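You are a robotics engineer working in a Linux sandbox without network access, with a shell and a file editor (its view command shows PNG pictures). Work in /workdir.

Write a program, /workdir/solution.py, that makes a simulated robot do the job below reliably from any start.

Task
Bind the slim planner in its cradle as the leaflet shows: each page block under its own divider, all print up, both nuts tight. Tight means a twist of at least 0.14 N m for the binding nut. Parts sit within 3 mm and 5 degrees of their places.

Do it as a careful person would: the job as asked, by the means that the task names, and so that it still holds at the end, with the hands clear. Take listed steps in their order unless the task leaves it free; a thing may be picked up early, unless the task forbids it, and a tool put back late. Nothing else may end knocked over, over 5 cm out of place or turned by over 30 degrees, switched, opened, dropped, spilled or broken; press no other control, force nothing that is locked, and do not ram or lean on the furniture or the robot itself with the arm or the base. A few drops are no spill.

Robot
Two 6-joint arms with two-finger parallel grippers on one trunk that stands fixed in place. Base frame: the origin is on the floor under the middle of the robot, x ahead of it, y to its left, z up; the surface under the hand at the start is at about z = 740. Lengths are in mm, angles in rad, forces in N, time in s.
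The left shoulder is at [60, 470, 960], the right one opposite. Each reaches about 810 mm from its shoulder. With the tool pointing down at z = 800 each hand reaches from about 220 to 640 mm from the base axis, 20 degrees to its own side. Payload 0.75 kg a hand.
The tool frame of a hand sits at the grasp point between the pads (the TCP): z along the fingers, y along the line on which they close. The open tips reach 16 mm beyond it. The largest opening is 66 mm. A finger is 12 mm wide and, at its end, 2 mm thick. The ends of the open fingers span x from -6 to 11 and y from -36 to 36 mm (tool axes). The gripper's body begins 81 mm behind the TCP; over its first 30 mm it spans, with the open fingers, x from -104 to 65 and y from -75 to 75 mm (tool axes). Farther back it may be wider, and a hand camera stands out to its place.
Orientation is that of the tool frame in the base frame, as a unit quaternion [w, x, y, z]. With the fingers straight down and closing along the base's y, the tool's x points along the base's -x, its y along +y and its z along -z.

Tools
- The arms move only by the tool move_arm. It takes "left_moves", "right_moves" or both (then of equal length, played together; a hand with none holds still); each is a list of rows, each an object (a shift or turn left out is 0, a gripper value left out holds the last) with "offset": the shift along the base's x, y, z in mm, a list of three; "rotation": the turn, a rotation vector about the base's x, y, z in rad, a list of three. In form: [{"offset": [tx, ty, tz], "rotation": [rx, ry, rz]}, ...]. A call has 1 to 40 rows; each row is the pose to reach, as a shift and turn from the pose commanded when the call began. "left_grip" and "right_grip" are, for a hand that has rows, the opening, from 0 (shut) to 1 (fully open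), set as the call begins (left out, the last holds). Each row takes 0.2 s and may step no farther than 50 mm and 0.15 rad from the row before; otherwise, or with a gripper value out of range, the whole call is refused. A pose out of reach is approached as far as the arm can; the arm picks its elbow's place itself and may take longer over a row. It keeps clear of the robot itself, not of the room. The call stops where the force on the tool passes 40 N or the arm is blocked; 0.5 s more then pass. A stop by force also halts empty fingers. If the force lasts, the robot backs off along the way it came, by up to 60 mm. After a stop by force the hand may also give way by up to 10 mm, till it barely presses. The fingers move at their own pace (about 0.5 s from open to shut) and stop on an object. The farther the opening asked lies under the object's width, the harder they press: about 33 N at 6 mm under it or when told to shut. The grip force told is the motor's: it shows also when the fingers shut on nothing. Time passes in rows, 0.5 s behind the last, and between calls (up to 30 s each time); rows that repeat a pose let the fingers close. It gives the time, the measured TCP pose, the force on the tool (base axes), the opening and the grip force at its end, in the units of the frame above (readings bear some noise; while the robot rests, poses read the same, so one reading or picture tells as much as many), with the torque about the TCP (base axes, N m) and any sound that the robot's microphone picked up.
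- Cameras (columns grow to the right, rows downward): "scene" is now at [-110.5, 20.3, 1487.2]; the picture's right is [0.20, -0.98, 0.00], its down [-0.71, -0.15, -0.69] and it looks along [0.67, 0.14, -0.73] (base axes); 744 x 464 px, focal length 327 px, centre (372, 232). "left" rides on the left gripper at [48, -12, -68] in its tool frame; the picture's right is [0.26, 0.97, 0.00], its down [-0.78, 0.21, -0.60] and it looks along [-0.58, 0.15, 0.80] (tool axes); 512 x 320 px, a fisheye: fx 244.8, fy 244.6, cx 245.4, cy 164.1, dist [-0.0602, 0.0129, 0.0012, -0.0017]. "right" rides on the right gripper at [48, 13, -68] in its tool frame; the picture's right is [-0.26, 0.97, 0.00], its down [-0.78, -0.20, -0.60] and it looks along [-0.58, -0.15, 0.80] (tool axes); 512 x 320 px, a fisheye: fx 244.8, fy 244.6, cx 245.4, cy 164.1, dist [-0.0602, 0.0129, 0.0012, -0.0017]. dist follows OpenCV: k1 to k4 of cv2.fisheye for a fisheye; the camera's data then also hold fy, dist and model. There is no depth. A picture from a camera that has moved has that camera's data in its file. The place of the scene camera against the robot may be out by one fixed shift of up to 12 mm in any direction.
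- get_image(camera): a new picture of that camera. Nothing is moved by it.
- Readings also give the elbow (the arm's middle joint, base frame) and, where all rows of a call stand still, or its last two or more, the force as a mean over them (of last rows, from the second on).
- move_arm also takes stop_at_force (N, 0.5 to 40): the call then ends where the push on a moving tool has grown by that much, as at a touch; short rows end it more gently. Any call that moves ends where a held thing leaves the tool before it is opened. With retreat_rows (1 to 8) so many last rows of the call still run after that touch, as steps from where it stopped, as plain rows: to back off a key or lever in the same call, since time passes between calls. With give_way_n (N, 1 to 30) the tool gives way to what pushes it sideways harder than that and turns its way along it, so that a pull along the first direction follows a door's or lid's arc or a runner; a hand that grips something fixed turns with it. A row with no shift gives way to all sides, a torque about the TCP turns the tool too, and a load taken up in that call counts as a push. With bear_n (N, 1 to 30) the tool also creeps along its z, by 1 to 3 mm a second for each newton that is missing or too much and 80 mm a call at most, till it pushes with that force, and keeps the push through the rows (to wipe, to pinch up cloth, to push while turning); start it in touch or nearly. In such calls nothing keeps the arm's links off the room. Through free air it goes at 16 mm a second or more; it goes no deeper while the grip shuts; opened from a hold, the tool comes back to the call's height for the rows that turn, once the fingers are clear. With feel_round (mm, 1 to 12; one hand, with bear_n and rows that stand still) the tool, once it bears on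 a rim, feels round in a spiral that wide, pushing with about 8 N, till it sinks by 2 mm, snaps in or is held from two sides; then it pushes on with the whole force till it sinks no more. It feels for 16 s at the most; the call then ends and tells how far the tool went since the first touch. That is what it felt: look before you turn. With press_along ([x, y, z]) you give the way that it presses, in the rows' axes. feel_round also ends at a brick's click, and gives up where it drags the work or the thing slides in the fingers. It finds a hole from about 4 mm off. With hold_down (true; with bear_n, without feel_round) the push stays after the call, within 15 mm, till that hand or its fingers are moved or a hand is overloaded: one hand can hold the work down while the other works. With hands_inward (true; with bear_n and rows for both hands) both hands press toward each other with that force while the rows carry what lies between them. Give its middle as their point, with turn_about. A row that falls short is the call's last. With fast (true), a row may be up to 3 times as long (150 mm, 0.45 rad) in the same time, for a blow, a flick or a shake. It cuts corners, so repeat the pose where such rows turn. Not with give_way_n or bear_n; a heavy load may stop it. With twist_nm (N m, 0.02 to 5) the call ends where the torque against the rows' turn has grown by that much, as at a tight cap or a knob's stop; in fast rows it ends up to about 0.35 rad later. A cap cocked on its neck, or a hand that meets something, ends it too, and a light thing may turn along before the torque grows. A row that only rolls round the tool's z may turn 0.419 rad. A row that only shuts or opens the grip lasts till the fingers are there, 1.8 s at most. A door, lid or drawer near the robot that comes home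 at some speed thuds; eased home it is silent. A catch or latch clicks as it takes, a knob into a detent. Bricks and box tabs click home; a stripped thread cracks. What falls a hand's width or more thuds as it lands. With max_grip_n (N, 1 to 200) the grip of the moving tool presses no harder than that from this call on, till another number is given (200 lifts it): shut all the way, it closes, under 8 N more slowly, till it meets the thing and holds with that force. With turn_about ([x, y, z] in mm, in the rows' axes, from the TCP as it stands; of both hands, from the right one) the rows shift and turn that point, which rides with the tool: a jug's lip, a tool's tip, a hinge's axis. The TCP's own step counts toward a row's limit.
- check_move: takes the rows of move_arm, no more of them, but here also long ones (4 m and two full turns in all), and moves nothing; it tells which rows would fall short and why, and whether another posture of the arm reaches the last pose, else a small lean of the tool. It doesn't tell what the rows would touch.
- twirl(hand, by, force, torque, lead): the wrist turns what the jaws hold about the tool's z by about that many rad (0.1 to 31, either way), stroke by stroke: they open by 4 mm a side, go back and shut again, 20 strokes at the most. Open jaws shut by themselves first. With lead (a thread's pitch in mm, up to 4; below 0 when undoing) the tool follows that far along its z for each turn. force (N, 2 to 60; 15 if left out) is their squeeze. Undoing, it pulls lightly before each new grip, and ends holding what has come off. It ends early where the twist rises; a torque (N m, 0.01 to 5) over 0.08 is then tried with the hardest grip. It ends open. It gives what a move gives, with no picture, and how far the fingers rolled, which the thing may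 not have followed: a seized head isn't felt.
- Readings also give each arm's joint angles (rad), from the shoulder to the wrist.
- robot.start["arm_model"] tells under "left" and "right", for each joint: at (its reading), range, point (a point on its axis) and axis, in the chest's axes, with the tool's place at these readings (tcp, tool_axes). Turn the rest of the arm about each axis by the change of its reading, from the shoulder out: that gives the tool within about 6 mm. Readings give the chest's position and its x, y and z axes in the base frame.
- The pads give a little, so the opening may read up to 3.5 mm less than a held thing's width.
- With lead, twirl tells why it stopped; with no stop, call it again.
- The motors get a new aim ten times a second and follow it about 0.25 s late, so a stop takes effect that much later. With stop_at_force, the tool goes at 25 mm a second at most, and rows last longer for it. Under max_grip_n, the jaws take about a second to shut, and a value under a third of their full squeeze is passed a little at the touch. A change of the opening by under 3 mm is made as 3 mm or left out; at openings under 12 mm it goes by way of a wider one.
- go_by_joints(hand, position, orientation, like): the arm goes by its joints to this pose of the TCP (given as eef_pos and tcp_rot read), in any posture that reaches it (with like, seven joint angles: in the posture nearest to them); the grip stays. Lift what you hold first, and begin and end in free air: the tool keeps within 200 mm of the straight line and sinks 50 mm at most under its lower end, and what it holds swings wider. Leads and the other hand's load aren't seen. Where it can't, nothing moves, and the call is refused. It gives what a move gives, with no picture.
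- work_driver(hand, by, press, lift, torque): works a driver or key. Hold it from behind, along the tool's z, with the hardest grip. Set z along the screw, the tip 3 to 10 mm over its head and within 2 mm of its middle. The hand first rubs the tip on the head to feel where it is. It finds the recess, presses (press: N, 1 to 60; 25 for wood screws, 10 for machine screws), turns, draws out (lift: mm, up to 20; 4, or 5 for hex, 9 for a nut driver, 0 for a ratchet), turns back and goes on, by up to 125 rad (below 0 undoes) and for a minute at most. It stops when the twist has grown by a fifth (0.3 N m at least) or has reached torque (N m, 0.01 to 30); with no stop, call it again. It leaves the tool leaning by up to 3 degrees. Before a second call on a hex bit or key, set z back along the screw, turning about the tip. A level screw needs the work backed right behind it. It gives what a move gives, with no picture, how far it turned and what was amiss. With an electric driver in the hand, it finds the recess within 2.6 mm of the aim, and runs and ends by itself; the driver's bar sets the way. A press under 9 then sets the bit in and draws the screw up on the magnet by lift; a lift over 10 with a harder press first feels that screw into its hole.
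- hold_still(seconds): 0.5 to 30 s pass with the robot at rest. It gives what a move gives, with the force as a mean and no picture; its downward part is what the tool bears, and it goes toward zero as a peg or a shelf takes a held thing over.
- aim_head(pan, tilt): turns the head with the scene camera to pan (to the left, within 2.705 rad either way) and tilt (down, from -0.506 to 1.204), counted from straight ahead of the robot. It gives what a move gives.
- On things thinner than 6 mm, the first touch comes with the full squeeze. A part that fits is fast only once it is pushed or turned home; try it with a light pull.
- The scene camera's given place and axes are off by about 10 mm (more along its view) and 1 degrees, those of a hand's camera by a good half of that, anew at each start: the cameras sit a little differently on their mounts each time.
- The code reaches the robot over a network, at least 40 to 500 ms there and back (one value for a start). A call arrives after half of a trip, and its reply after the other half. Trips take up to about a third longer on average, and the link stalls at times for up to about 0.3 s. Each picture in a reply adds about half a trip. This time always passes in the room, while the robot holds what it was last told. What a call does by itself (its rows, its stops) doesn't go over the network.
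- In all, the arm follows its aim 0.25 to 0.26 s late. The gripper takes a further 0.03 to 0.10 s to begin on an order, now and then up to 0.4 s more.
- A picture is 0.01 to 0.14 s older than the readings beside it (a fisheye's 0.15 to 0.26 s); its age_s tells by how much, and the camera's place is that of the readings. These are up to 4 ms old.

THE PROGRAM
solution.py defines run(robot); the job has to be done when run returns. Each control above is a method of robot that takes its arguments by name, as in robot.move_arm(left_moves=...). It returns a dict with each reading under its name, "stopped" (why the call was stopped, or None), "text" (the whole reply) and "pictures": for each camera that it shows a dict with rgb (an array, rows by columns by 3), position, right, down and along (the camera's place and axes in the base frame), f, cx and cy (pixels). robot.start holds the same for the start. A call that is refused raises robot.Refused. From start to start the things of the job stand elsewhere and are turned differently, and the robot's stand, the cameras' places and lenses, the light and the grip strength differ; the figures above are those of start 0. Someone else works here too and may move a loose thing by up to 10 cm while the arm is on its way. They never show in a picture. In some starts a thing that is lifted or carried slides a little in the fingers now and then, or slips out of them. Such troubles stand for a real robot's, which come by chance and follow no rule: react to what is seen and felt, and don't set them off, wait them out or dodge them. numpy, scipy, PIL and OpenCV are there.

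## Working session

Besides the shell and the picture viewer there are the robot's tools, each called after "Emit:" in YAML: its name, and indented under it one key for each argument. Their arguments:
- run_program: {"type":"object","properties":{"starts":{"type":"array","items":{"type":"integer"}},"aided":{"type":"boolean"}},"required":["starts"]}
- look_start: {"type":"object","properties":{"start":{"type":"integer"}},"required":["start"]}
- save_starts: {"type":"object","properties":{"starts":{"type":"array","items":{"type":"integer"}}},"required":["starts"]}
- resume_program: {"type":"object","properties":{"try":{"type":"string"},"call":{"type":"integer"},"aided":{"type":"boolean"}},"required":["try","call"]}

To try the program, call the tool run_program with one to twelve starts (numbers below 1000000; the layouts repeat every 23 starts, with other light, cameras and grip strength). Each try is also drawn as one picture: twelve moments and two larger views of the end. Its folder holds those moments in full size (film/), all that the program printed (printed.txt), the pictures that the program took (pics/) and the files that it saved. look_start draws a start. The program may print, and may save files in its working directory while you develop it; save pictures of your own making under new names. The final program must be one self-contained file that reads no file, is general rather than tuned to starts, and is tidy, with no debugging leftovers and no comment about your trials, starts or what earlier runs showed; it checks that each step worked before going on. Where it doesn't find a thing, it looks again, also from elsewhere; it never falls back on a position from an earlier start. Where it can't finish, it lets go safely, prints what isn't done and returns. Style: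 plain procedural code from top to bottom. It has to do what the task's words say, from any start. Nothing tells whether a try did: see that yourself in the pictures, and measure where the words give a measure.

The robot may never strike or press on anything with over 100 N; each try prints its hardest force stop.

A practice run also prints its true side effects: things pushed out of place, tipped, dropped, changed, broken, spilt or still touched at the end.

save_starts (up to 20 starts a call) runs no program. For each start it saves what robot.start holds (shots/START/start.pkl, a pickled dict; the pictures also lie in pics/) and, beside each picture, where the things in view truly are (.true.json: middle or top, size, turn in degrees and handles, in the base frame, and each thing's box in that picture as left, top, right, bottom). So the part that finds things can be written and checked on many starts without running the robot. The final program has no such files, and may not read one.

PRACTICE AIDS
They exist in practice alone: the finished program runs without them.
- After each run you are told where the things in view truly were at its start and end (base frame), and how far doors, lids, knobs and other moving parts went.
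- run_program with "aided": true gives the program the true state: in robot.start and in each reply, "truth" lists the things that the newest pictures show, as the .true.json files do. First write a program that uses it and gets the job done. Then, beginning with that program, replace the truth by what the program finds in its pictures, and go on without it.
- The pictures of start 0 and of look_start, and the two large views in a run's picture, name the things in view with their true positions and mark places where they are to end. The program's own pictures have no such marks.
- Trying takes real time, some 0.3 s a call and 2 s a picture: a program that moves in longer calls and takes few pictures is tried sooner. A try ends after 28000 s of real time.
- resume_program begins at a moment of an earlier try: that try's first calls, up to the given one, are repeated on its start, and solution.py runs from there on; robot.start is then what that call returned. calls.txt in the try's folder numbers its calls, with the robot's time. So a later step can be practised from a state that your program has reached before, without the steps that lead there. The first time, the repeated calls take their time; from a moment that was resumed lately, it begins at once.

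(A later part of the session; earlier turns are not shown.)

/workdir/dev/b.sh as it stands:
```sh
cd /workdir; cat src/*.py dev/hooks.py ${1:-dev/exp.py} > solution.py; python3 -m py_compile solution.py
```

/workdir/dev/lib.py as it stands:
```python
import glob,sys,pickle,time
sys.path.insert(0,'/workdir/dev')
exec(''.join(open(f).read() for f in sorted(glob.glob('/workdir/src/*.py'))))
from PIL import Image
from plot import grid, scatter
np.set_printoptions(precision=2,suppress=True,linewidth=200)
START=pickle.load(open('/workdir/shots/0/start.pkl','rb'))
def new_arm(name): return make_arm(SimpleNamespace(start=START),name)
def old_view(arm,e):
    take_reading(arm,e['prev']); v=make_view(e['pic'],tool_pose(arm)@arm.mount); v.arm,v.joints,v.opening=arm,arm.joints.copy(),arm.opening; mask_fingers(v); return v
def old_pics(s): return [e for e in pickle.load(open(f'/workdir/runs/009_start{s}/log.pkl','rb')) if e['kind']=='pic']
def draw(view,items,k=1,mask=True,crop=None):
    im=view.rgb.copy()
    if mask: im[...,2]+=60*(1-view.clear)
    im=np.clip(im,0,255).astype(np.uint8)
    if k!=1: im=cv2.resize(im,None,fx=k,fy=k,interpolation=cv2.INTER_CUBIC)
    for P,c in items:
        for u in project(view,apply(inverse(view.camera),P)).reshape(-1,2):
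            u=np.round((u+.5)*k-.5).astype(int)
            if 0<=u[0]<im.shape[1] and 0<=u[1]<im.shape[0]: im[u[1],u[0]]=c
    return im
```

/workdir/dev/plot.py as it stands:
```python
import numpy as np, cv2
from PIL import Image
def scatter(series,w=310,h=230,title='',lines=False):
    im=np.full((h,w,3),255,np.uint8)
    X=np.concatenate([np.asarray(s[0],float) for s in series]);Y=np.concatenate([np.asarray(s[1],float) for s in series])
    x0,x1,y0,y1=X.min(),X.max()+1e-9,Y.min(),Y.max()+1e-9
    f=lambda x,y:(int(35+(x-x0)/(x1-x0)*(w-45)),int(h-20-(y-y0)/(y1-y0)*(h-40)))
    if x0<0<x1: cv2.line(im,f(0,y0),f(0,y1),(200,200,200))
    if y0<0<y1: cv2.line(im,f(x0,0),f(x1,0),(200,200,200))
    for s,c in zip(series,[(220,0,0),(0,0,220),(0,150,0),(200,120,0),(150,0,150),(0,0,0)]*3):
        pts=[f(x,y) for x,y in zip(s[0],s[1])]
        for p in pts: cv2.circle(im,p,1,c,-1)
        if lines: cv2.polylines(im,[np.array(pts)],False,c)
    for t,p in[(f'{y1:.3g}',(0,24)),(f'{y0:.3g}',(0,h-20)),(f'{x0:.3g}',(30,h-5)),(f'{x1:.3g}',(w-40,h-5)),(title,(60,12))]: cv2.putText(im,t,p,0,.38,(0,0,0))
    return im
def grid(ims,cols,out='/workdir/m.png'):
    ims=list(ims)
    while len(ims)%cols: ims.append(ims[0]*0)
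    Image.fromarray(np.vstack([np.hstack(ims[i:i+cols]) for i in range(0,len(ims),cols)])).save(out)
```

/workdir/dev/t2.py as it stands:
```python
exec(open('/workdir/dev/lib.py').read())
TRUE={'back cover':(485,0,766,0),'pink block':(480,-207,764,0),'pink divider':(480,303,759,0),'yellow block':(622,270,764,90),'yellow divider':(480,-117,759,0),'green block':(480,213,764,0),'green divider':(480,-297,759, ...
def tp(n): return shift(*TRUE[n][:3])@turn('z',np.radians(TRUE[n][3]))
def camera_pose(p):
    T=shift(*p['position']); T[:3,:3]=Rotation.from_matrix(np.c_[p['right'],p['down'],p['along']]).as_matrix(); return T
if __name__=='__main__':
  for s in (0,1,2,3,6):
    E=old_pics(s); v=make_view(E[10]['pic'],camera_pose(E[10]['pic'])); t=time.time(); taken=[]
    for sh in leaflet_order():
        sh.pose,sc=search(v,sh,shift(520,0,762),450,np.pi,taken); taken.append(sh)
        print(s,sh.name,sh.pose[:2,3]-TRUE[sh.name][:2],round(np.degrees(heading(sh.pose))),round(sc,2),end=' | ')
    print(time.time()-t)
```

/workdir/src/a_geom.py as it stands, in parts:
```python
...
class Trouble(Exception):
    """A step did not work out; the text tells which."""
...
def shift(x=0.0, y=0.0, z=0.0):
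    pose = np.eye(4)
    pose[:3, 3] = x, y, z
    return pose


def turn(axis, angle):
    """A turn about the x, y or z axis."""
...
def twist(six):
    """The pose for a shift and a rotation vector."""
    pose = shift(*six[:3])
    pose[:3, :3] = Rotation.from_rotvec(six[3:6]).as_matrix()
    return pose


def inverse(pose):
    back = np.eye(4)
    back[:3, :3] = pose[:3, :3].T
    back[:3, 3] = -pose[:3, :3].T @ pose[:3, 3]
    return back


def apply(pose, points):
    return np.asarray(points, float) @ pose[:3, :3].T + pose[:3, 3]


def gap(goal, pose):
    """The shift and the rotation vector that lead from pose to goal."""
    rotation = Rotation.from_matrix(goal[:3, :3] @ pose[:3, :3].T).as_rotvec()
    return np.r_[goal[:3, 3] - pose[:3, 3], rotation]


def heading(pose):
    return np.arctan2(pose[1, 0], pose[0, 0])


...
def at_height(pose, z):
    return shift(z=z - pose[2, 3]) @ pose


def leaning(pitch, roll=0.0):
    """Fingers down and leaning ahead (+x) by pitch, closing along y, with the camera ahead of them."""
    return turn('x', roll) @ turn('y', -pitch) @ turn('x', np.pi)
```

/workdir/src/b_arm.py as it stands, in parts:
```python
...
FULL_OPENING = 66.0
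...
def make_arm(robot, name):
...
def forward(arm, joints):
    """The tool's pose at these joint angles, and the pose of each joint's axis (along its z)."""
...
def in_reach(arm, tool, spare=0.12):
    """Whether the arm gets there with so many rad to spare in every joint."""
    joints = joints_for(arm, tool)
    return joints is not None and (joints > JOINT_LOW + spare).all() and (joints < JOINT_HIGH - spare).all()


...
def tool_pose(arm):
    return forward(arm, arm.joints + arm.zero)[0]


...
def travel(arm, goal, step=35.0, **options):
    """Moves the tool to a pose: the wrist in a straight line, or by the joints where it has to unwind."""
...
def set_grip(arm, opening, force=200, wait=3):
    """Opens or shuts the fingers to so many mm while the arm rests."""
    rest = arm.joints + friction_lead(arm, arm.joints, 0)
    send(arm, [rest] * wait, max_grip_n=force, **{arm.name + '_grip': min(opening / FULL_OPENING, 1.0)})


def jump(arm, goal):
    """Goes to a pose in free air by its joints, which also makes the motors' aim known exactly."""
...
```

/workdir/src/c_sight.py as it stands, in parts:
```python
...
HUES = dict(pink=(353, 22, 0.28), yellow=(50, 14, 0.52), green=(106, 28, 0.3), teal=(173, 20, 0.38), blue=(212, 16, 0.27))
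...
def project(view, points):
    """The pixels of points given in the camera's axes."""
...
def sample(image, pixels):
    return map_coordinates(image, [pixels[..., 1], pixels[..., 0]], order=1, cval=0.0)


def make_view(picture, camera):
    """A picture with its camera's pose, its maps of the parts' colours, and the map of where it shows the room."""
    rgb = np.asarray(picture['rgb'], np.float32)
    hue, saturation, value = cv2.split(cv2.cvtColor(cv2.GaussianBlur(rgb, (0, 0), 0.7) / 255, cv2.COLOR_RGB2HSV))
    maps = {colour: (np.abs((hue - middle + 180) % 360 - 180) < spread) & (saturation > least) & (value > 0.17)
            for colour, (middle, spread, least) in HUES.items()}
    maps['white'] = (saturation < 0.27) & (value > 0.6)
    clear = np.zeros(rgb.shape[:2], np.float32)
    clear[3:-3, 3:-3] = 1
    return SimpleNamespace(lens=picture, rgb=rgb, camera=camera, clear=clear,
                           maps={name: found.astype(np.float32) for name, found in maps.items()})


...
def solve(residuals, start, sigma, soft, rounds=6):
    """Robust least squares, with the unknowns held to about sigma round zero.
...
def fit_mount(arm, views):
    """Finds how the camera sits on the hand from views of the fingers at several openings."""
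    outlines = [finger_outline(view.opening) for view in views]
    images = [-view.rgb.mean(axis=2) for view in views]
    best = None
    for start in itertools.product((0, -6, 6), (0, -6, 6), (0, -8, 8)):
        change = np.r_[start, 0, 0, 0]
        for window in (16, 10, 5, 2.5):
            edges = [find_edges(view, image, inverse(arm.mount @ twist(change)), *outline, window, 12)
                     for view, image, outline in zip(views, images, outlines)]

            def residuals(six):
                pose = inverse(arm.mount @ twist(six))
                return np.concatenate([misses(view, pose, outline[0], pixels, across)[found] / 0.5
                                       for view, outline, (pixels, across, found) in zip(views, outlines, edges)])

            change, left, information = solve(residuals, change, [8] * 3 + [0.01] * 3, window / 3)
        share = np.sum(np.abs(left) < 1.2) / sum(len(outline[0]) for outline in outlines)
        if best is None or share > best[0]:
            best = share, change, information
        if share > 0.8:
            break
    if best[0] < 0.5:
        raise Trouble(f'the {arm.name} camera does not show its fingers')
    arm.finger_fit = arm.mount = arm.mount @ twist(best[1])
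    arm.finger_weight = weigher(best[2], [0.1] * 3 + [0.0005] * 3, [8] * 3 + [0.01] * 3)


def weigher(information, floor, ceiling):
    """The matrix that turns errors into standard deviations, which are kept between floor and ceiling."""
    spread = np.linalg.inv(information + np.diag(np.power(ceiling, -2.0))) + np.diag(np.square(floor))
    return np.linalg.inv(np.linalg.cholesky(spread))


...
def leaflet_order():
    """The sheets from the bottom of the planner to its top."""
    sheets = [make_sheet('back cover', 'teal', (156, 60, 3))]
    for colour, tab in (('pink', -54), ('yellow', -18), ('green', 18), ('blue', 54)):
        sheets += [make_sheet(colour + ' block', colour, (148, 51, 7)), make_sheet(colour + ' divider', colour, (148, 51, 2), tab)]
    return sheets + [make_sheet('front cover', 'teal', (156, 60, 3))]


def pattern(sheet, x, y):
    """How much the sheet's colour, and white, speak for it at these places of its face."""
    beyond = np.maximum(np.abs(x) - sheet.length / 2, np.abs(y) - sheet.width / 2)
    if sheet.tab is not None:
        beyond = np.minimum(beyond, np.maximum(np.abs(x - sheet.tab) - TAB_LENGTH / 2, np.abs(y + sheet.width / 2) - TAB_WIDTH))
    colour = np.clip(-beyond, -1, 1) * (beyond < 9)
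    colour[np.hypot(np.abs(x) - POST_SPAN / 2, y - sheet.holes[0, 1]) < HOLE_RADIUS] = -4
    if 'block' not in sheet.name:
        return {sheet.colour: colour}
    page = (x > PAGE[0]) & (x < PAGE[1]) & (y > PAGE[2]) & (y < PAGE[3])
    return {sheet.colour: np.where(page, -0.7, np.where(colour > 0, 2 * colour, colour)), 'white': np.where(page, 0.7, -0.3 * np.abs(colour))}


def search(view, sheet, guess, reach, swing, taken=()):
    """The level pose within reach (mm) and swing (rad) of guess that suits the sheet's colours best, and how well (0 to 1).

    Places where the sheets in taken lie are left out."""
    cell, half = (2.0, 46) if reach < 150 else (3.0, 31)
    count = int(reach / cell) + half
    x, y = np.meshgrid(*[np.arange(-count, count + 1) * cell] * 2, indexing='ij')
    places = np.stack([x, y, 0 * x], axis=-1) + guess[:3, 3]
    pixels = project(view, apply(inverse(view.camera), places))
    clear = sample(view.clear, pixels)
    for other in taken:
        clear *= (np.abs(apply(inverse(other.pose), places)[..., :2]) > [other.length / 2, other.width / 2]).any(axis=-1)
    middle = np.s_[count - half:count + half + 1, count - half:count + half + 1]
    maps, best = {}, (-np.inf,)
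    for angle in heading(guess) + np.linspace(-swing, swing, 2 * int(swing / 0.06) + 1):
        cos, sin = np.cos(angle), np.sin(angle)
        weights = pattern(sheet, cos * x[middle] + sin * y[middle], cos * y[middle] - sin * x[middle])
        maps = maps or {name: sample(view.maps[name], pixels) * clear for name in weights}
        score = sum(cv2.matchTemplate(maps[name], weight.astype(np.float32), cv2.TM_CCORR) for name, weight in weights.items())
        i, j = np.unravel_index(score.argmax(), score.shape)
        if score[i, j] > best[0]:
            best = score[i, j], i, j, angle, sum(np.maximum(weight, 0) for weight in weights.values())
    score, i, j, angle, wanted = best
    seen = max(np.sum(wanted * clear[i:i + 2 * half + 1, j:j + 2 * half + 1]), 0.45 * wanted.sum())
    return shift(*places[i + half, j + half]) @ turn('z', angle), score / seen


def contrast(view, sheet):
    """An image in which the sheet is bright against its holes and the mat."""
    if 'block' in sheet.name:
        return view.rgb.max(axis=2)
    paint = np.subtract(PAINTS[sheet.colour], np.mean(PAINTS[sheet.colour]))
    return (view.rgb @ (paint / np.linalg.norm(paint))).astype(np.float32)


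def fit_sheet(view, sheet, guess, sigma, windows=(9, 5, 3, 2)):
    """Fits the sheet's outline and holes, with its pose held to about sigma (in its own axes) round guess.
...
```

View /workdir/m.png

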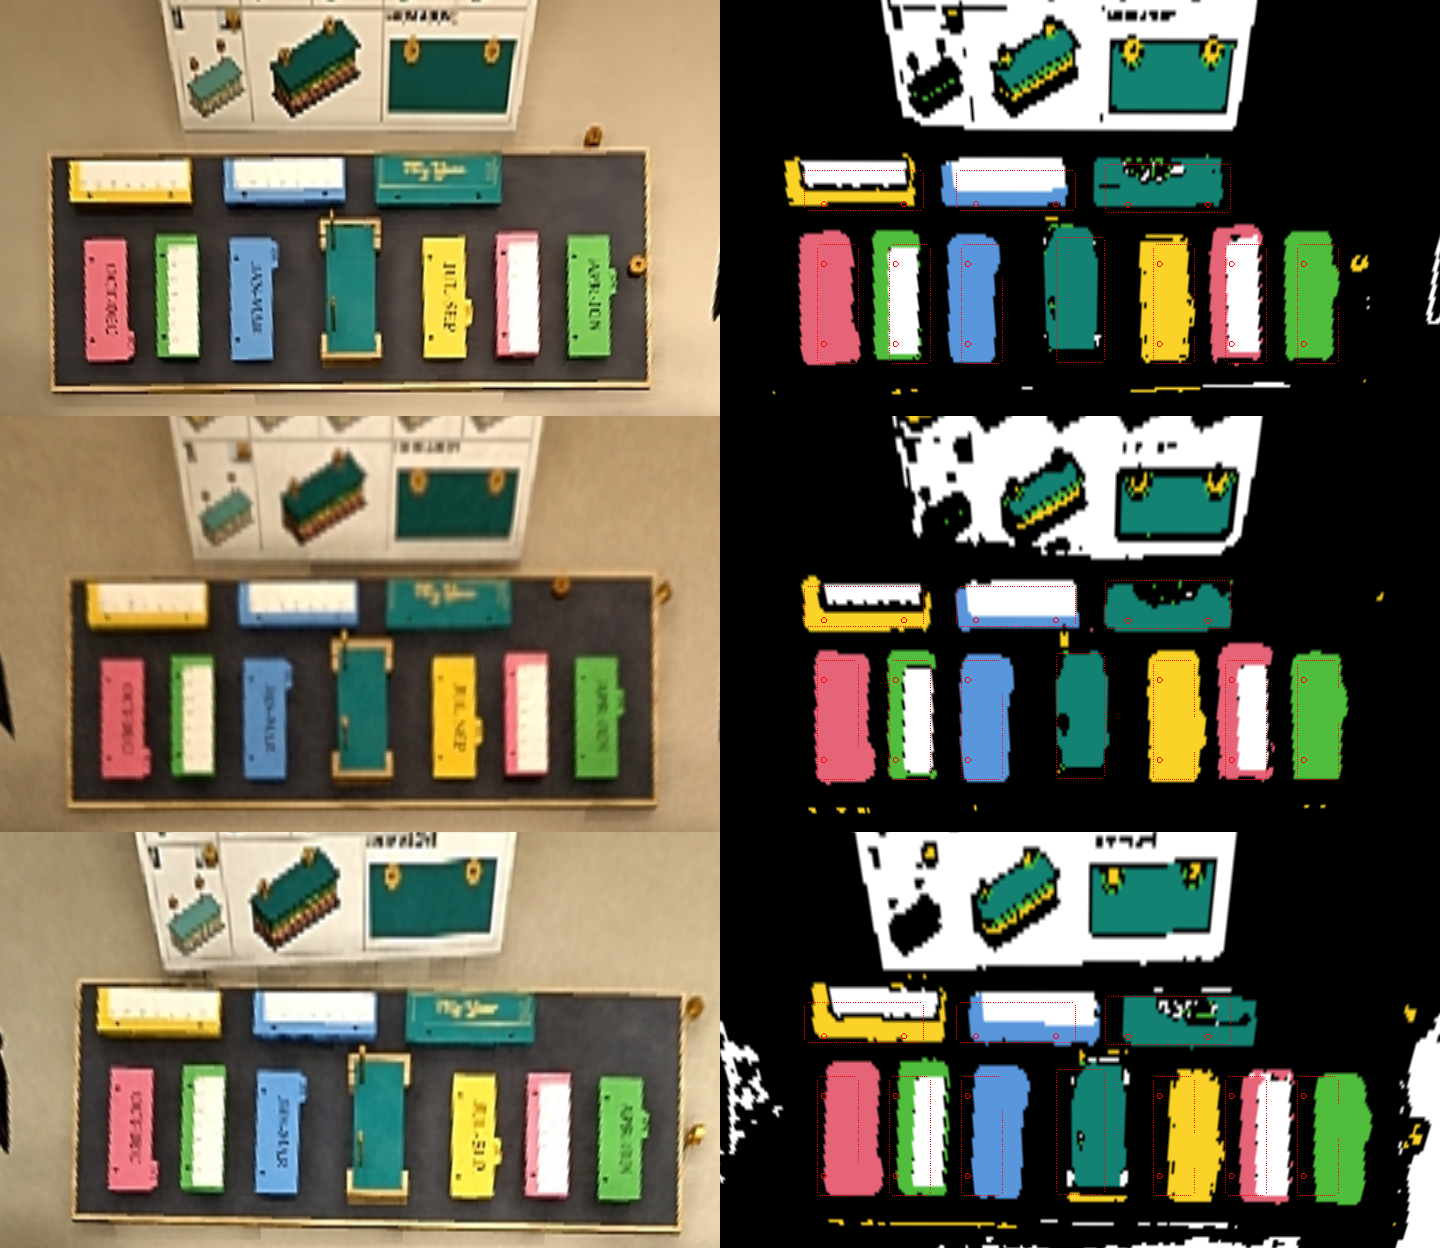

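```bash
cd /workdir && python3 - <<'EOF'
s=open('src/c_sight.py').read()
a=s.index("    hue, saturation, value = cv2.split"); b=s.index("    clear = np.zeros(rgb.shape[:2]")
s=s[:a]+"""    hue, saturation, _ = cv2.split(cv2.cvtColor(cv2.GaussianBlur(rgb, (0, 0), 0.7) / 255, cv2.COLOR_RGB2HSV))
    brightest, dullest = rgb.max(axis=2), rgb.min(axis=2)
    maps = {'white': np.clip((dullest - 110) / 50, 0, 1) * (saturation < 0.27)}
    for colour, (middle, spread, least) in HUES.items():
        strength = (brightest - dullest) * (np.abs((hue - middle + 180) % 360 - 180) < spread) * (saturation > least)
        maps[colour] = np.minimum(strength / np.maximum(cv2.dilate(cv2.blur(strength, (3, 3)), np.ones((11, 11))), 30), 1)
"""+s[b:]
s=s.replace("""    return SimpleNamespace(lens=picture, rgb=rgb, camera=camera, clear=clear,
                           maps={name: found.astype(np.float32) for name, found in maps.items()})""","""    return SimpleNamespace(lens=picture, rgb=rgb, camera=camera, clear=clear, maps=maps)""")
s=s.replace("        return {sheet.colour: colour}\n","        return {sheet.colour: colour, 'white': np.minimum(colour, 0)}\n")
open('src/c_sight.py','w').write(s)
EOF
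python3 dev/t2.py
```

```text
0 back cover [23.  3.] 0 0.84 | 0 pink block [28.  0.] 0 0.72 | 0 pink divider [13.  9.] 0 0.74 | 0 yellow block [21. 12.] 90 0.64 | 0 yellow divider [16.  0.] 0 0.75 | 0 green block [22.  9.] 0 0.71 | 0 green divider [16. -3.] 0 0.74 | 0 blue block [21.  7.] 90 0.69 | 0 blue divider [16.  6.] 0 0.76 | 0 front cover [156. -10.] -90 0.69 | 1.978670358657837
1 back cover [17. 12.] 0 0.82 | 1 pink block [22. 12.] 0 0.66 | 1 pink divider [ 4. 15.] 0 0.76 | 1 yellow block [12. 18.] 90 0.69 | 1 yellow divider [ 7. 12.] 0 0.77 | 1 green block [10. 18.] 0 0.75 | 1 green divider [10. 12.] 0 0.79 | 1 blue block [ 9. 16.] 90 0.74 | 1 blue divider [ 7. 12.] 0 0.79 | 1 front cover [132.  -1.] -90 0.68 | 2.011305093765259
2 back cover [11. -3.] 0 0.75 | 2 pink block [7. 0.] 0 0.74 | 2 pink divider [ 1. -6.] 0 0.73 | 2 yellow block [ 3. -3.] 90 0.61 | 2 yellow divider [4. 0.] 0 0.76 | 2 green block [ 7. -3.] 0 0.72 | 2 green divider [4. 3.] 0 0.75 | 2 blue block [ 0. -2.] 90 0.72 | 2 blue divider [ 1. -3.] 0 0.77 | 2 front cover [120. -19.] -90 0.64 | 1.9785780906677246
3 back cover [29. -9.] 0 0.83 | 3 pink block [ 37. -12.] 0 0.71 | 3 pink divider [13. -6.] 3 0.77 | 3 yellow block [21.  0.] 90 0.65 | 3 yellow divider [25. -9.] 0 0.75 | 3 green block [25. -3.] 0 0.71 | 3 green divider [ 31. -15.] 0 0.74 | 3 blue block [24. -2.] 90 0.7 | 3 blue divider [19. -6.] 3 0.78 | 3 front cover [174.   5.] -90 0.69 | 1.9785585403442383
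6 back cover [  8. -24.] 0 0.78 | 6 pink block [  7. -24.] 0 0.65 | 6 pink divider [  7. -15.] -3 0.76 | 6 yellow block [ 15. -15.] 87 0.63 | 6 yellow divider [ -2. -24.] -3 0.76 | 6 green block [ 13. -15.] 0 0.7 | 6 green divider [ -5. -27.] -3 0.76 | 6 blue block [  9. -20.] 90 0.69 | 6 blue divider [  4. -18.] 0 0.75 | 6 front cover [144.  23.] -90 0.64 | 1.9812188148498535
```

```bash
cd /workdir && python3 - <<'EOF'
s=open('src/c_sight.py').read()
s=s.replace('''def search(view, sheet, guess, reach, swing, taken=()):
    """The level pose within reach (mm) and swing (rad) of guess that suits the sheet's colours best, and how well (0 to 1).

    Places where the sheets in taken lie are left out."""''','''def search(view, sheet, guess, reach, swing, allowed=None):
    """The level pose within reach (mm) and swing (rad) of guess that suits the sheet's colours best, and how well (0 to 1).

    With allowed, only those places count for which it gives true."""''')
a=s.index("    for other in taken:"); b=s.index("    middle = np.s_")
s=s[:a]+s[b:]
s=s.replace("    clear = sample(view.clear, pixels)\n    middle","    clear = sample(view.clear, pixels) * (allowed(places) if allowed else True)\n    middle")
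s+='''

def covers(thing, places, margin=0.0):
    """Which of the places lie over or under a flat, oblong thing."""
    return (np.abs(apply(inverse(thing.pose), places)[..., :2]) < np.add([thing.length / 2, thing.width / 2], margin)).all(axis=-1)


def sight(view, sheet, guess, reach, swing, sigma, allowed=None):
    """Searches for a sheet and fits it, either way round. Gives the fit, or None if the view does not show it well."""
    pose, score = search(view, sheet, guess, reach, swing, allowed)
    if score < 0.35:
        return None
    fits = [fit_sheet(view, sheet, pose @ turn('z', angle), sigma) for angle in (0, np.pi)]
    fit = fits[1] if sum(fits[1].holes) > sum(fits[0].holes) + 0.6 else fits[0]
    return fit if fit.share > 0.7 else None


# ---------------------------------------------------------------- calibration

def calibrate(arms, sheets, sightings):
    """Fits the joints' zero errors, the cameras' mounts and the sheets' level poses to all sightings (view, sheet, fit)."""
    measured = [(inverse(fit.pose) @ view.camera, weigher(fit.information / 3, [0.2] * 3 + [0.002] * 3, [30] * 3 + [0.3] * 3))
                for view, _, fit in sightings]
    views = list({id(view): view for view, _, _ in sightings}.values())
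    starts = [sheet.pose for sheet in sheets]

    def residuals(unknowns):
        errors = []
        for arm, own in zip(arms, unknowns[:12 * len(arms)].reshape(-1, 12)):
            arm.zero, arm.mount = own[:6], arm.finger_fit @ twist(own[6:])
            errors.append(arm.finger_weight @ own[6:])
        for sheet, start, own in zip(sheets, starts, unknowns[12 * len(arms):].reshape(-1, 4)):
            sheet.pose = shift(*own[:3]) @ start @ turn('z', own[3])
        for view in views:
            view.camera = forward(view.arm, view.joints + view.arm.zero)[0] @ view.arm.mount
        for (view, sheet, _), (camera, weight) in zip(sightings, measured):
            error = camera @ inverse(view.camera) @ sheet.pose
            rotation = (error[[2, 0, 1], [1, 2, 0]] - error[[1, 2, 0], [2, 0, 1]]) / 2
            errors.append(weight @ np.r_[error[:3, 3], rotation])
        return np.concatenate(errors)

    sigma = ([0.06] * 6 + [8] * 3 + [0.02] * 3) * len(arms) + [40, 40, 10, 0.2] * len(sheets)
    unknowns = np.zeros(len(sigma))
    for soft in (100, 10, 2.5):
        unknowns, left, _ = solve(residuals, unknowns, sigma, soft, rounds=3)
    return left
'''
open('src/c_sight.py','w').write(s)
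EOF
cat > dev/t4.py <<'EOF'
exec(open('/workdir/dev/t2.py').read().split("if __name__")[0])
rng=np.random.default_rng(0)
for s in map(int,sys.argv[1:]):
    E=old_pics(s); arms={}
    for n,k in(('left',0),('right',5)):
        arm=arms[n]=new_arm(n); fit_mount(arm,[old_view(arm,e) for e in E[k:k+3]])
    sheets=leaflet_order()
    for sh in sheets: sh.pose=at_height(shift(*rng.normal(0,6,2)+[12,-10])@tp(sh.name),762)
    views=[old_view(arms[e['cam']],e) for e in E[11:]][::2]
    for reach,sig in((50,[10,10,10,.1,.1,.1]),(10,[3,3,3,.03,.03,.03])):
        t=time.time(); S=[]; n=0
        for v in views:
            for sh in sheets:
                if np.linalg.norm((sh.pose[:3,3]-v.camera[:3,3])[:2])>130: continue
                n+=1; f=sight(v,sh,sh.pose,reach,.13,sig)
                if f: S.append((v,sh,f))
        t1=time.time(); left=calibrate(list(arms.values()),sheets,S)
        print(s,len(S),n,'rms',np.median(np.abs(left)),np.mean(np.abs(left)>3),t1-t,time.time()-t1)
    for a in arms.values(): print(a.zero*1000,gap(inverse(a.finger_fit)@a.mount,np.eye(4))*[1,1,1,1e3,1e3,1e3])
    for sh in sheets:
        f=[f for v,x,f in S if x is sh]
        print('  ',sh.name,len(f),gap(sh.pose,tp(sh.name))[[0,1,2,5]]*[1,1,1,1000],'bias %.2f'%np.mean([x.bias for x in f]),'share %.2f'%np.mean([x.share for x in f]),'holes %.2f'%np.mean([x.holes for x in f]))
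EOF
python3 dev/t4.py 0 1 2 3 6
```

```text
0 55 69 rms 0.3666531394450344 0.011695906432748537 2.546252489089966 1.1107068061828613
0 64 78 rms 0.324455280842334 0.007575757575757576 2.49013352394104 1.1376171112060547
[ -9.87   0.01  -1.52  17.42  43.98 -20.4 ] [ 0.01 -0.05  0.01 -0.12 -1.03 -0.32]
[ 7.49 -2.09  4.87 -3.72  4.91 17.57] [-0.08 -0.01  0.06 -0.03  0.82  0.22]
   back cover 14 [-5.34  2.07  0.18  5.83] bias 0.00 share 0.89 holes 0.00
   pink block 6 [-3.93  3.17 -0.08  6.42] bias 0.18 share 0.95 holes 0.70
   pink divider 2 [-6.86  2.84  0.16  3.56] bias 0.60 share 1.00 holes 0.61
   yellow block 3 [-7.37  2.97  0.63  5.21] bias 0.31 share 1.00 holes 0.83
   yellow divider 9 [-4.64  2.97 -0.6   7.  ] bias 0.41 share 0.97 holes 0.94
   green block 6 [-6.51  2.81  0.    4.87] bias 0.21 share 0.95 holes 0.91
   green divider 3 [-3.27  3.06 -0.39  7.04] bias 0.45 share 1.00 holes 1.00
   blue block 7 [-6.37  2.71  0.22  4.73] bias 0.23 share 0.94 holes 0.93
   blue divider 10 [-6.08  2.6  -0.67  5.08] bias 0.60 share 0.99 holes 0.77
   front cover 4 [-3.83  3.4   0.95 20.4 ] bias 0.35 share 0.81 holes 0.60
1 53 70 rms 0.39219207559089564 0.0 2.229717493057251 1.0318098068237305
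1 63 71 rms 0.3754881085485453 0.0 2.080471992492676 1.1053388118743896
[ 42.49  18.64 -29.35 -65.43 -27.03  15.22] [-0.12 -0.37  0.08 -3.98  1.26 -0.25]
[-26.85  -3.     1.05  26.75  31.63  -3.29] [ 0.09 -0.44  0.03 -4.07 -0.32  0.52]
   back cover 13 [  3.25  -7.7    1.06 -20.86] bias 0.01 share 0.94 holes 0.00
   pink block 7 [ -0.62  -6.82   1.21 -19.58] bias 0.18 share 0.93 holes 0.70
   pink divider 2 [ 10.05  -7.35   0.06 -22.93] bias 0.69 share 1.00 holes 0.50
   yellow block 1 [  8.55 -10.75  -0.16 -18.11] bias 0.36 share 1.00 holes 1.00
   yellow divider 9 [  0.97  -7.01   0.64 -18.64] bias 0.42 share 0.97 holes 0.94
   green block 6 [  8.01  -7.21   0.18 -21.62] bias 0.30 share 0.92 holes 0.82
   green divider 3 [ -2.23  -6.95   1.05 -19.35] bias 0.37 share 1.00 holes 1.00
   blue block 5 [  4.44 -10.92   0.5  -20.27] bias 0.35 share 1.00 holes 0.90
   blue divider 11 [  5.98  -7.23   0.09 -22.64] bias 0.64 share 0.98 holes 0.75
   front cover 6 [  1.3  -10.41   1.09 -17.41] bias 0.34 share 0.94 holes 0.92
2 60 71 rms 0.3239996604033294 0.005376344086021506 2.4225587844848633 1.1249308586120605
2 67 77 rms 0.33027267110540603 0.00966183574879227 2.3625125885009766 1.1527469158172607
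[ -1.22  -4.03  -2.75  29.72 -26.55  -3.12] [ 0.25 -0.52  0.01 -5.13 -2.54 -1.12]
[  6.34   4.01  -5.36 -45.49  14.63 -35.4 ] [-0.32 -0.03 -0.01 -0.47  4.26  1.08]
   back cover 14 [ 2.08 -4.68  1.68 -9.52] bias -0.00 share 0.93 holes 0.00
   pink block 6 [ 0.47 -3.89  0.78 -8.1 ] bias 0.28 share 0.95 holes 0.67
   pink divider 2 [  5.54  -3.88   1.28 -11.71] bias 0.62 share 1.00 holes 0.50
   yellow block 2 [  4.54  -5.9    2.1  -10.09] bias 0.41 share 1.00 holes 0.75
   yellow divider 11 [ 0.98 -4.06  0.79 -6.76] bias 0.52 share 0.95 holes 0.86
   green block 7 [  4.47  -3.74   1.14 -11.92] bias 0.22 share 0.89 holes 0.70
   green divider 3 [-0.13 -4.09  0.29 -7.5 ] bias 0.51 share 1.00 holes 1.00
   blue block 7 [  2.53  -6.28   1.53 -10.5 ] bias 0.33 share 0.94 holes 1.00
   blue divider 10 [  3.41  -4.16   0.59 -11.02] bias 0.64 share 1.00 holes 0.80
   front cover 5 [ 2.07 -5.55  1.42 -2.13] bias 0.45 share 0.85 holes 0.49
3 56 68 rms 0.38139565927530084 0.028735632183908046 2.2169008255004883 1.0862207412719727
3 64 78 rms 0.4226829798765509 0.03535353535353535 2.3068630695343018 1.1228046417236328
[-0.22  0.84  2.4  18.31 12.46  7.04] [ 0.06 -0.09  0.01 -2.43 -0.09 -0.23]
[ 10.66  -4.31  14.49 -45.78  16.62  25.31] [-0.34 -0.01 -0.04  0.58  4.35  0.92]
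   back cover 14 [-6.3  -4.42  0.57 -5.68] bias -0.04 share 0.91 holes 0.00
   pink block 6 [-6.8  -3.08 -0.81 -3.25] bias 0.18 share 0.95 holes 0.67
   pink divider 2 [-3.77 -3.72 -0.7  -5.9 ] bias 0.46 share 1.00 holes 0.50
   yellow block 3 [-4.88 -5.36 -1.09 -4.32] bias 0.18 share 1.00 holes 0.83
   yellow divider 9 [-6.59 -3.22 -0.74 -2.36] bias 0.37 share 0.97 holes 0.94
   green block 6 [-4.66 -3.6  -0.86 -9.1 ] bias 0.07 share 0.95 holes 0.92
   green divider 3 [-7.16 -3.25 -1.26 -2.77] bias 0.40 share 1.00 holes 1.00
   blue block 6 [-6.29 -5.67 -0.51 -6.04] bias 0.17 share 0.92 holes 0.85
   blue divider 10 [-5.47 -3.97 -1.18 -8.12] bias 0.49 share 1.00 holes 0.80
   front cover 5 [-5.48 -3.9   0.2   2.47] bias 0.37 share 0.85 holes 0.66
6 55 71 rms 0.45774248480401414 0.03216374269005848 2.3655786514282227 1.0764000415802002
6 64 74 rms 0.43709770844793117 0.025252525252525252 2.2492356300354004 1.1471588611602783
[ 20.05   4.87 -10.32 -46.16  20.46 -83.74] [ 0.16 -0.3  -0.   -6.12 -1.55 -0.91]
[ 13.66  -5.81   7.69 -44.28  23.12   3.47] [-0.11 -0.09 -0.03 -0.22  1.07  0.3 ]
   back cover 14 [-5.39 -2.6   2.84 -6.58] bias 0.00 share 0.93 holes 0.00
   pink block 4 [-5.62 -1.36  1.42 -1.15] bias 0.35 share 0.98 holes 0.75
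   pink divider 2 [ -2.08  -1.8    1.1  -10.17] bias 0.62 share 0.98 holes 0.70
   yellow block 2 [-3.12 -3.74  0.14 -3.04] bias 0.36 share 1.00 holes 0.75
   yellow divider 9 [-5.49 -1.64  1.54 -1.8 ] bias 0.61 share 0.97 holes 0.94
   green block 7 [-3.13 -1.81  1.47 -9.5 ] bias 0.31 share 0.92 holes 0.86
   green divider 3 [-5.77 -1.6   0.89 -2.93] bias 0.51 share 1.00 holes 1.00
   blue block 8 [-4.94 -3.96  2.38 -6.49] bias 0.35 share 0.97 holes 1.00
   blue divider 10 [-4.06 -1.91  1.49 -9.99] bias 0.64 share 0.99 holes 0.73
   front cover 5 [-5.02 -2.36  1.07 -2.75] bias 0.48 share 0.96 holes 0.69
```

```bash
cd /workdir && cat >> dev/lib.py <<'EOF'
def ortho(view,pose,L=90,W=45,k=5,pts=None):
    x,y=np.meshgrid(np.arange(-L,L,1/k),np.arange(W,-W,-1/k))
    px=project(view,apply(inverse(view.camera)@pose,np.stack([x,y,0*x],-1))).astype(np.float32)
    o=np.clip(cv2.remap(view.rgb,px[...,0],px[...,1],cv2.INTER_CUBIC),0,255).astype(np.uint8)
    if pts is not None:
        for p in pts: cv2.circle(o,(int(round((p[0]+L)*k)),int(round((W-p[1])*k))),1,(255,0,0),-1)
    return o
EOF
cat >> dev/t4.py <<'EOF'
    ims=[ortho(v,sh.pose,k=4,pts=sh.points) for v,sh,f in S if sh.name=='front cover'][:4]+[ortho(v,sh.pose,k=4,pts=sh.points) for v,sh,f in S if sh.name=='back cover'][:2]
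    grid(ims,2)
EOF
python3 dev/t4.py 0 >/dev/null
```

```text
(no output)
```

View /workdir/m.png

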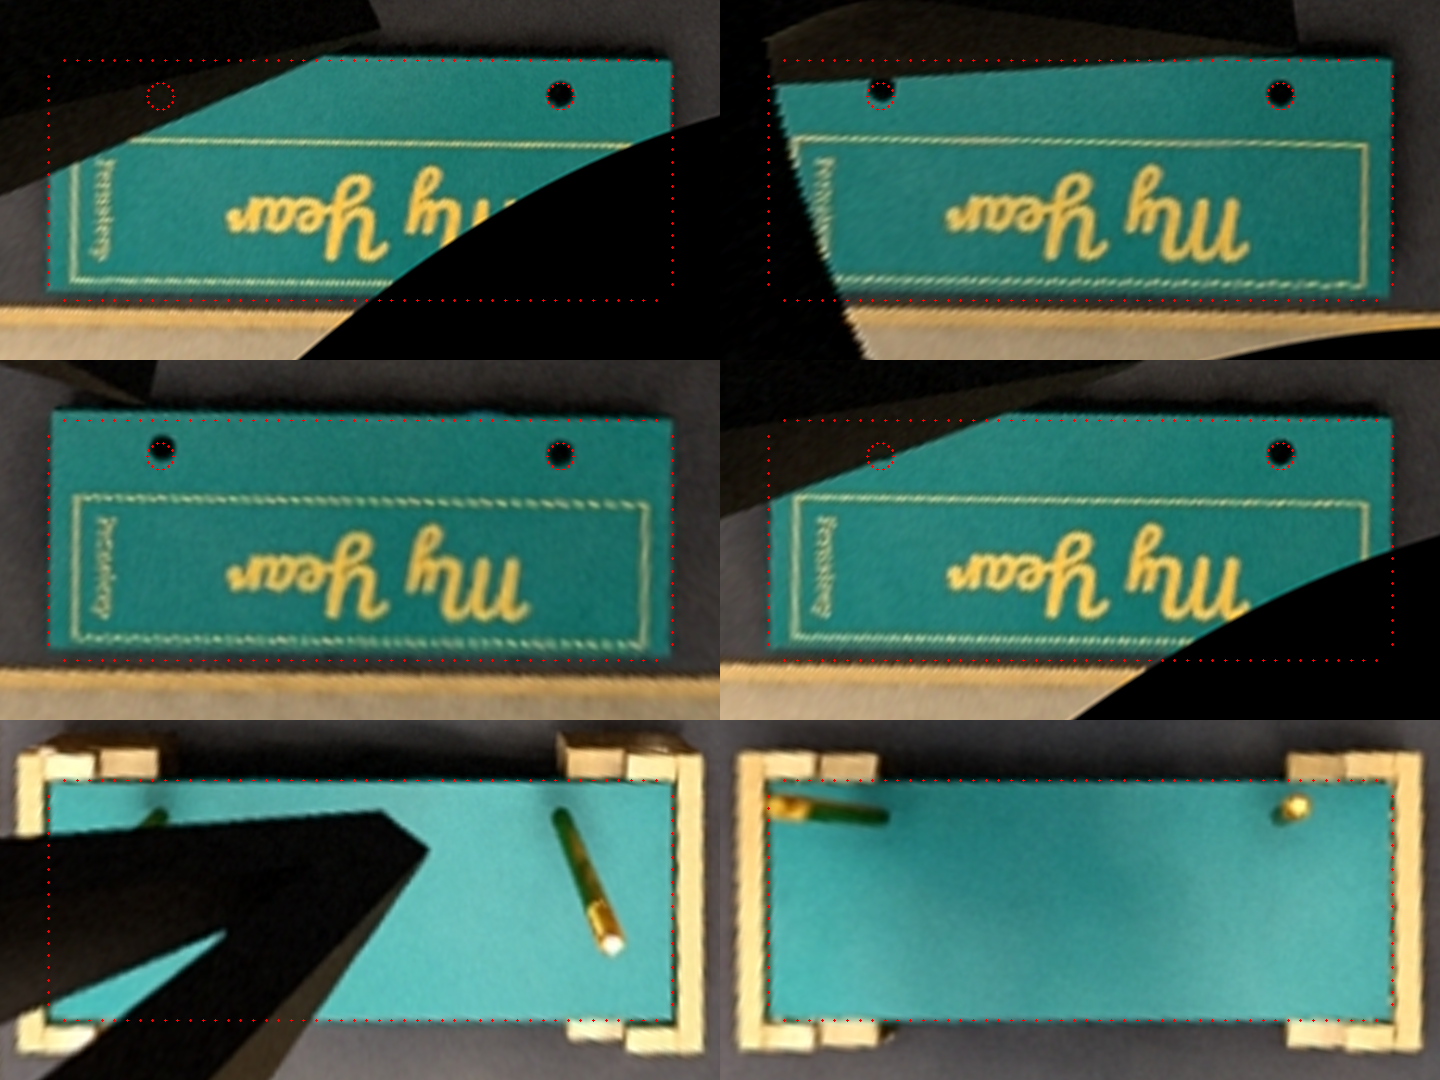

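```bash
cd /workdir && python3 - <<'EOF'
s=open('src/c_sight.py').read()
s=s.replace("""        return view.rgb.max(axis=2)
""","""        return view.rgb.max(axis=2)
    if sheet.name == 'front cover':
        return view.rgb @ np.float32([-0.2, 0.85, 0.4])
""")
open('src/c_sight.py','w').write(s)
EOF
cat > src/d_setup.py <<'EOF'


# ---------------------------------------------------------------- getting to know the place

TABLE_Z, MAT_Z, SHEET_Z = 740.0, 749.0, 762.0
TRAVEL_Z = 875.0
LOOSE = [10, 10, 10, 0.1, 0.1, 0.1]


def resting_pose(arm):
    return shift(390, 420 * arm.side, 950) @ leaning(0.2)


def overview(robot, pan=0.0, tilt_down=0.85):
    """A view from the head."""
    robot.aim_head(pan=pan, tilt=tilt_down)
    picture = robot.get_image(camera='scene')['pictures']['scene']
    camera = shift(*picture['position'])
    camera[:3, :3] = Rotation.from_matrix(np.c_[picture['right'], picture['down'], picture['along']]).as_matrix()
    return make_view(picture, camera)


def find_board(view):
    """The binding board, as the largest dark patch that the table surrounds."""
    x, y = np.meshgrid(np.arange(240, 900, 2.0), np.arange(-560, 560, 2.0), indexing='ij')
    places = np.stack([x, y, 0 * x + MAT_Z], axis=-1)
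    light = sample(view.rgb[..., 0] + view.rgb[..., 1], project(view, apply(inverse(view.camera), places)))
    dark = cv2.morphologyEx(np.uint8(light < 0.55 * np.percentile(light, 70)), cv2.MORPH_OPEN, np.ones((3, 3)))
    count, labels = cv2.connectedComponents(dark, connectivity=4)
    sizes = np.bincount(labels.ravel(), minlength=count)
    sizes[np.r_[0, labels[0], labels[-1], labels[:, 0], labels[:, -1]]] = 0
    if sizes.max() < 12000:
        return None
    middle, size, angle = cv2.minAreaRect(np.float32(places[labels == sizes.argmax()][:, :2]))
    angle = np.radians(angle if size[0] > size[1] else angle + 90)
    return SimpleNamespace(pose=shift(*middle, MAT_Z) @ turn('z', angle), length=max(size), width=min(size))


def find_layout(robot, sheets):
    """Gives the board and sets the sheets' rough poses, from the head's camera."""
    for pan, tilt_down in ((0, 0.85), (0.15, 0.75), (-0.15, 0.95), (0, 0.7)):
        view = overview(robot, pan, tilt_down)
        board, found = find_board(view), []
        for sheet in sheets if board else []:
            sheet.pose, score = search(view, sheet, at_height(board.pose, SHEET_Z), 420, np.pi, lambda places: covers(
                board, places, 25) & ~np.any([covers(other, places) for other in found], axis=0))
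            if score > 0.45:
                found.append(sheet)
        if len(found) == len(sheets):
            return board
    raise Trouble('the board with all its sheets is not to be seen')


def study_fingers(arm):
    """Looks at the fingers against the bare table, to learn how the camera sits."""
    for x, y in ((290, 330), (300, 450), (280, 240)):
        travel(arm, shift(x, y * arm.side, 840) @ turn('z', np.pi) @ leaning(0.43))
        views = []
        for opening in (28, 46, FULL_OPENING):
            set_grip(arm, opening)
            views.append(look(arm))
        if fit_mount(arm, views):
            return
    raise Trouble(f'the {arm.name} camera does not show its fingers')


def reachable(arm, tool):
    """The pose, drawn toward the shoulder as far as it takes to be within reach."""
    inward = (arm.shoulder - tool[:3, 3]) * [1, 1, 0]
    for distance in range(0, 300, 8):
        nearer = shift(*inward * distance / np.linalg.norm(inward)) @ tool
        if in_reach(arm, nearer):
            return nearer
    raise Trouble(f'a place is out of the {arm.name} arm\'s reach')


def survey(arm, sheets):
    """Views of the sheets on this arm's side, with the wrist held in varied ways."""
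    near = sorted(sheets, key=lambda sheet: np.linalg.norm(sheet.pose[:3, 3] - arm.shoulder))[:7]
    near.sort(key=lambda sheet: -arm.side * sheet.pose[1, 3])
    holds = itertools.cycle([(0.55, 0.1, -0.1), (0.15, -0.15, 0.5), (0.4, 0.2, 0.3), (0.5, -0.2, 0.7), (0.25, 0.1, -0.35)])
    views = []
    for sheet in near + near[::-1]:
        pitch, roll, yaw = next(holds)
        tool = turn('z', -arm.side * yaw) @ leaning(pitch, arm.side * roll)
        tool = shift(*sheet.pose[:3, 3] - (tool @ arm.mount)[:3, 3] * 0.7) @ tool
        travel(arm, reachable(arm, at_height(tool, TRAVEL_Z - 10)))
        views.append(look(arm))
    return views


def get_ready(robot):
    """Finds the board and the sheets, and calibrates both arms on them."""
    arms, sheets = [make_arm(robot, name) for name in ('left', 'right')], leaflet_order()
    for arm in arms:
        jump(arm, shift(330, 400 * arm.side, 950) @ turn('z', np.pi) @ leaning(0))
    board, views = find_layout(robot, sheets), []
    for arm in arms:
        study_fingers(arm)
        travel(arm, at_height(tool_pose(arm), 920))
        views += survey(arm, sheets)
        travel(arm, resting_pose(arm))
    rough = np.mean([sheet.pose[:3, 3] for sheet in sheets], axis=0)
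    for reach, sigma in ((60, LOOSE), (10, np.multiply(LOOSE, 0.3))):
        sightings = [(view, sheet, sight(view, sheet, sheet.pose, reach, 0.15, sigma)) for view in views for sheet in sheets
                     if np.linalg.norm((sheet.pose[:3, 3] - view.camera[:3, 3])[:2]) < 130]
        sightings = [sighting for sighting in sightings if sighting[2]]
        for sheet in sheets:
            turned = [np.cos(heading(fit.pose) - heading(sheet.pose)) < 0 for _, seen, fit in sightings if seen is sheet]
            if any(turned):
                sheet.pose = sheet.pose @ turn('z', np.pi)
        sightings = [(view, sheet, fit) for view, sheet, fit in sightings if np.cos(heading(fit.pose) - heading(sheet.pose)) > 0]
        errors = calibrate(arms, sheets, sightings)
    if min(sum(view.arm is arm for view, _, _ in sightings) for arm in arms) < 8 or np.median(np.abs(errors)) > 1.5:
        raise Trouble('the arms could not be calibrated')
    board.pose = shift(*(np.mean([sheet.pose[:3, 3] for sheet in sheets], axis=0) - rough)) @ board.pose
    return SimpleNamespace(robot=robot, arms=arms, sheets=sheets, board=board)
EOF
python3 - <<'EOF'
s=open('/workdir/src/c_sight.py').read()
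s=s.replace('''    """Finds how the camera sits on the hand from views of the fingers at several openings."""''','''    """Finds how the camera sits on the hand from views of the fingers at several openings; tells whether it did."""''')
s=s.replace("""    if best[0] < 0.5:
        raise Trouble(f'the {arm.name} camera does not show its fingers')
""","""    if best[0] < 0.6:
        return False
""")
s=s.replace("""[8] * 3 + [0.01] * 3)


def weigher""","""[8] * 3 + [0.01] * 3)
    return True


def weigher""")
open('/workdir/src/c_sight.py','w').write(s)
EOF
cat > dev/hooks.py <<'EOF'


# ===== development hooks (not part of the final program)
import pickle, time, traceback, os, copy
from PIL import Image
np.set_printoptions(precision=2, suppress=True, linewidth=200)
LOG=[]; TAG=['']; CALLS=[0]
def dump(): pickle.dump(LOG,open('log.pkl','wb'))
def truths(reply): return reply.get('truth') or []
_look=look
def look(arm):
    v=_look(arm)
    LOG.append(dict(kind='view',tag=TAG[0],call=CALLS[0],arm=arm.name,pic=v.lens,joints=v.joints,opening=v.opening,zero=arm.zero.copy(),mount=arm.mount.copy()))
    return v
class Spy:
    def __init__(s,robot): s.r=robot; s.start=robot.start; s.Refused=robot.Refused; s.truth=None
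    def __getattr__(s,n):
        f=getattr(s.r,n)
        def g(*a,**k):
            CALLS[0]+=1; r=f(*a,**k)
            if r.get('truth'): s.truth=r['truth']
            if n=='get_image' and k.get('camera')=='scene': LOG.append(dict(kind='scene',tag=TAG[0],call=CALLS[0],pic=r['pictures']['scene']))
            t=r.get('text','')
            for line in t.split('\n'):
                if any(w in line.lower() for w in('sound','heard','thud','click','crack')): print('   SOUND',CALLS[0],line[:200])
            return r
        return g
def save_state(w,name):
    keep=[(a,a.robot) for a in w.arms]; r=w.robot; w.robot=None
    for a in w.arms: a.robot=None; a.reply={k:v for k,v in a.reply.items() if k not in('pictures',)}
    pickle.dump((w,CALLS[0]),open(f'state_{name}.pkl','wb')); print('STATE',name,'after call',CALLS[0])
    w.robot=r
    for a,x in keep: a.robot=x
def load_state(robot,path):
    w,CALLS[0]=pickle.load(open(path,'rb')); w.robot=robot
    for a in w.arms: a.robot=robot
    return w
def six(p):
    g=gap(p,np.eye(4)); return np.r_[g[:3],np.degrees(g[3:])]
def true_of(robot,kind,near):
    c=[t for t in (robot.truth or []) if kind in t['name']]
    return min(c,key=lambda t:np.linalg.norm(np.array(t['middle'][:2])-near[:2])) if c else None
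def run(robot):
    robot=Spy(robot)
    try: main(robot)
    except Exception: traceback.print_exc(file=__import__('sys').stdout)
    dump()
EOF
cat > dev/exp.py <<'EOF'
TIP=np.array([0.,0,16])
def grasp_in(sheet,x,depth,pitch=.52,roll=0): return shift(x,0,-depth)@leaning(pitch,roll)@shift(*-TIP)
def main(robot):
    t=time.time(); w=get_ready(robot); print('ready',time.time()-t)
    for s in w.sheets: print(s.name,six(s.pose))
    print('board',six(w.board.pose),w.board.length,w.board.width)
    for a in w.arms: print(a.zero*1000)
    save_state(w,'ready')
EOF
sh dev/b.sh; python3 -c "
import json;print(json.dumps(json.load(open('/workdir/shots/0/pics/000_scene.true.json')))[:900])"
```

```text
{"time_s": 0.0, "things": [{"name": "page block", "centre": [480.0, -207.0, 760.0], "size": [51.0, 148.0, 7.0], "yaw": -90.0, "tilt": 0, "foot_top_z": [757.0, 764.0], "box": [489, 246, 512, 295]}, {"name": "tab divider", "centre": [480.0, 299.0, 758.0], "size": [59.0, 148.0, 2.0], "yaw": -90.0, "tilt": 0, "foot_top_z": [757.0, 759.0], "box": [301, 222, 332, 262]}, {"name": "page block", "centre": [622.0, 270.0, 760.0], "size": [51.0, 148.0, 7.0], "yaw": 0.0, "tilt": 0, "foot_top_z": [757.0, 764.0], "box": [335, 202, 367, 219]}, {"name": "tab divider", "centre": [480.0, -121.0, 758.0], "size": [59.0, 148.0, 2.0], "yaw": -90.0, "tilt": 0, "foot_top_z": [757.0, 759.0], "box": [454, 243, 478, 288]}, {"name": "page block", "centre": [480.0, 213.0, 760.0], "size": [51.0, 148.0, 7.0], "yaw": -90.0, "tilt": 0, "foot_top_z": [757.0, 764.0], "box": [332, 225, 363, 268]}, {"name": "tab divider", "c
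```

Emit:
run_program:
  starts: [0]
  aided: true

```text
start 0: the program ran to its end; ended at 332 s after 110 calls; force stops 0; side effects: none; picture: runs/011_start0/film.png
truly, at the start (base frame, mm): page block middle [480.0, -207.0, 760.0], turned -90.0 degrees; tab divider middle [480.0, 299.0, 758.0], turned -90.0 degrees; page block middle [622.0, 270.0, 760.0], turned 0.0 degrees; tab divider middle [480.0, -121.0, 758.0], turned -90.0 degrees; page block middle [480.0, 213.0, 760.0], turned -90.0 degrees; tab divider middle [480.0, -301.0, 758.0], turned -90.0 degrees; page block middle [622.0, 80.0, 760.0], turned 0.0 degrees; tab divider middle [480.0, 119.0, 758.0], turned -90.0 degrees; planner front cover middle [625.0, -110.0, 758.0], turned 0.0 degrees; binding nut middle [674.0, -305.0, 754.0], turned 144.0 degrees; binding nut middle [579.0, -237.0, 754.0], turned -172.0 degrees; planner back cover middle [485.0, 0.0, 788.0], turned -90.0 degrees; binding board middle [525.0, 0.0, 753.0], turned -90.0 degrees
truly, at the end (base frame, mm): page block middle [480.0, -207.0, 760.0], turned -90.0 degrees; tab divider middle [480.0, 299.0, 758.0], turned -90.0 degrees; page block middle [622.0, 270.0, 760.0], turned 0.0 degrees; tab divider middle [480.0, -121.0, 758.0], turned -90.0 degrees; page block middle [480.0, 213.0, 760.0], turned -90.0 degrees; tab divider middle [480.0, -301.0, 758.0], turned -90.0 degrees; page block middle [622.0, 80.0, 760.0], turned 0.0 degrees; tab divider middle [480.0, 119.0, 758.0], turned -90.0 degrees; planner front cover middle [625.0, -110.0, 758.0], turned 0.0 degrees; binding nut middle [674.0, -305.0, 754.0], turned 144.0 degrees; binding nut middle [579.0, -237.0, 754.0], turned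 -172.0 degrees; planner back cover middle [485.0, 0.0, 788.0], turned -90.0 degrees; binding board middle [525.0, 0.0, 753.0], turned -90.0 degrees; planner leaflet middle [803.0, 11.0, 873.0], turned -89.0 degrees
Traceback (most recent call last):
  File "solution.py", line 707, in run
    try: main(robot)
         ~~~~^^^^^^^
  File "solution.py", line 713, in main
    t=time.time(); w=get_ready(robot); print('ready',time.time()-t)
                     ~~~~~~~~~^^^^^^^
  File "solution.py", line 646, in get_ready
    views += survey(arm, sheets)
             ~~~~~~^^^^^^^^^^^^^
  File "solution.py", line 632, in survey
    travel(arm, reachable(arm, at_height(tool, TRAVEL_Z - 10)))
                ~~~~~~~~~^^^^^^^^^^^^^^^^^^^^^^^^^^^^^^^^^^^^^
  File "solution.py", line 619, in reachable
    raise Trouble(f'a place is out of the {arm.name} arm\'s reach')
<run_path>.Trouble: a place is out of the right arm's reach
```

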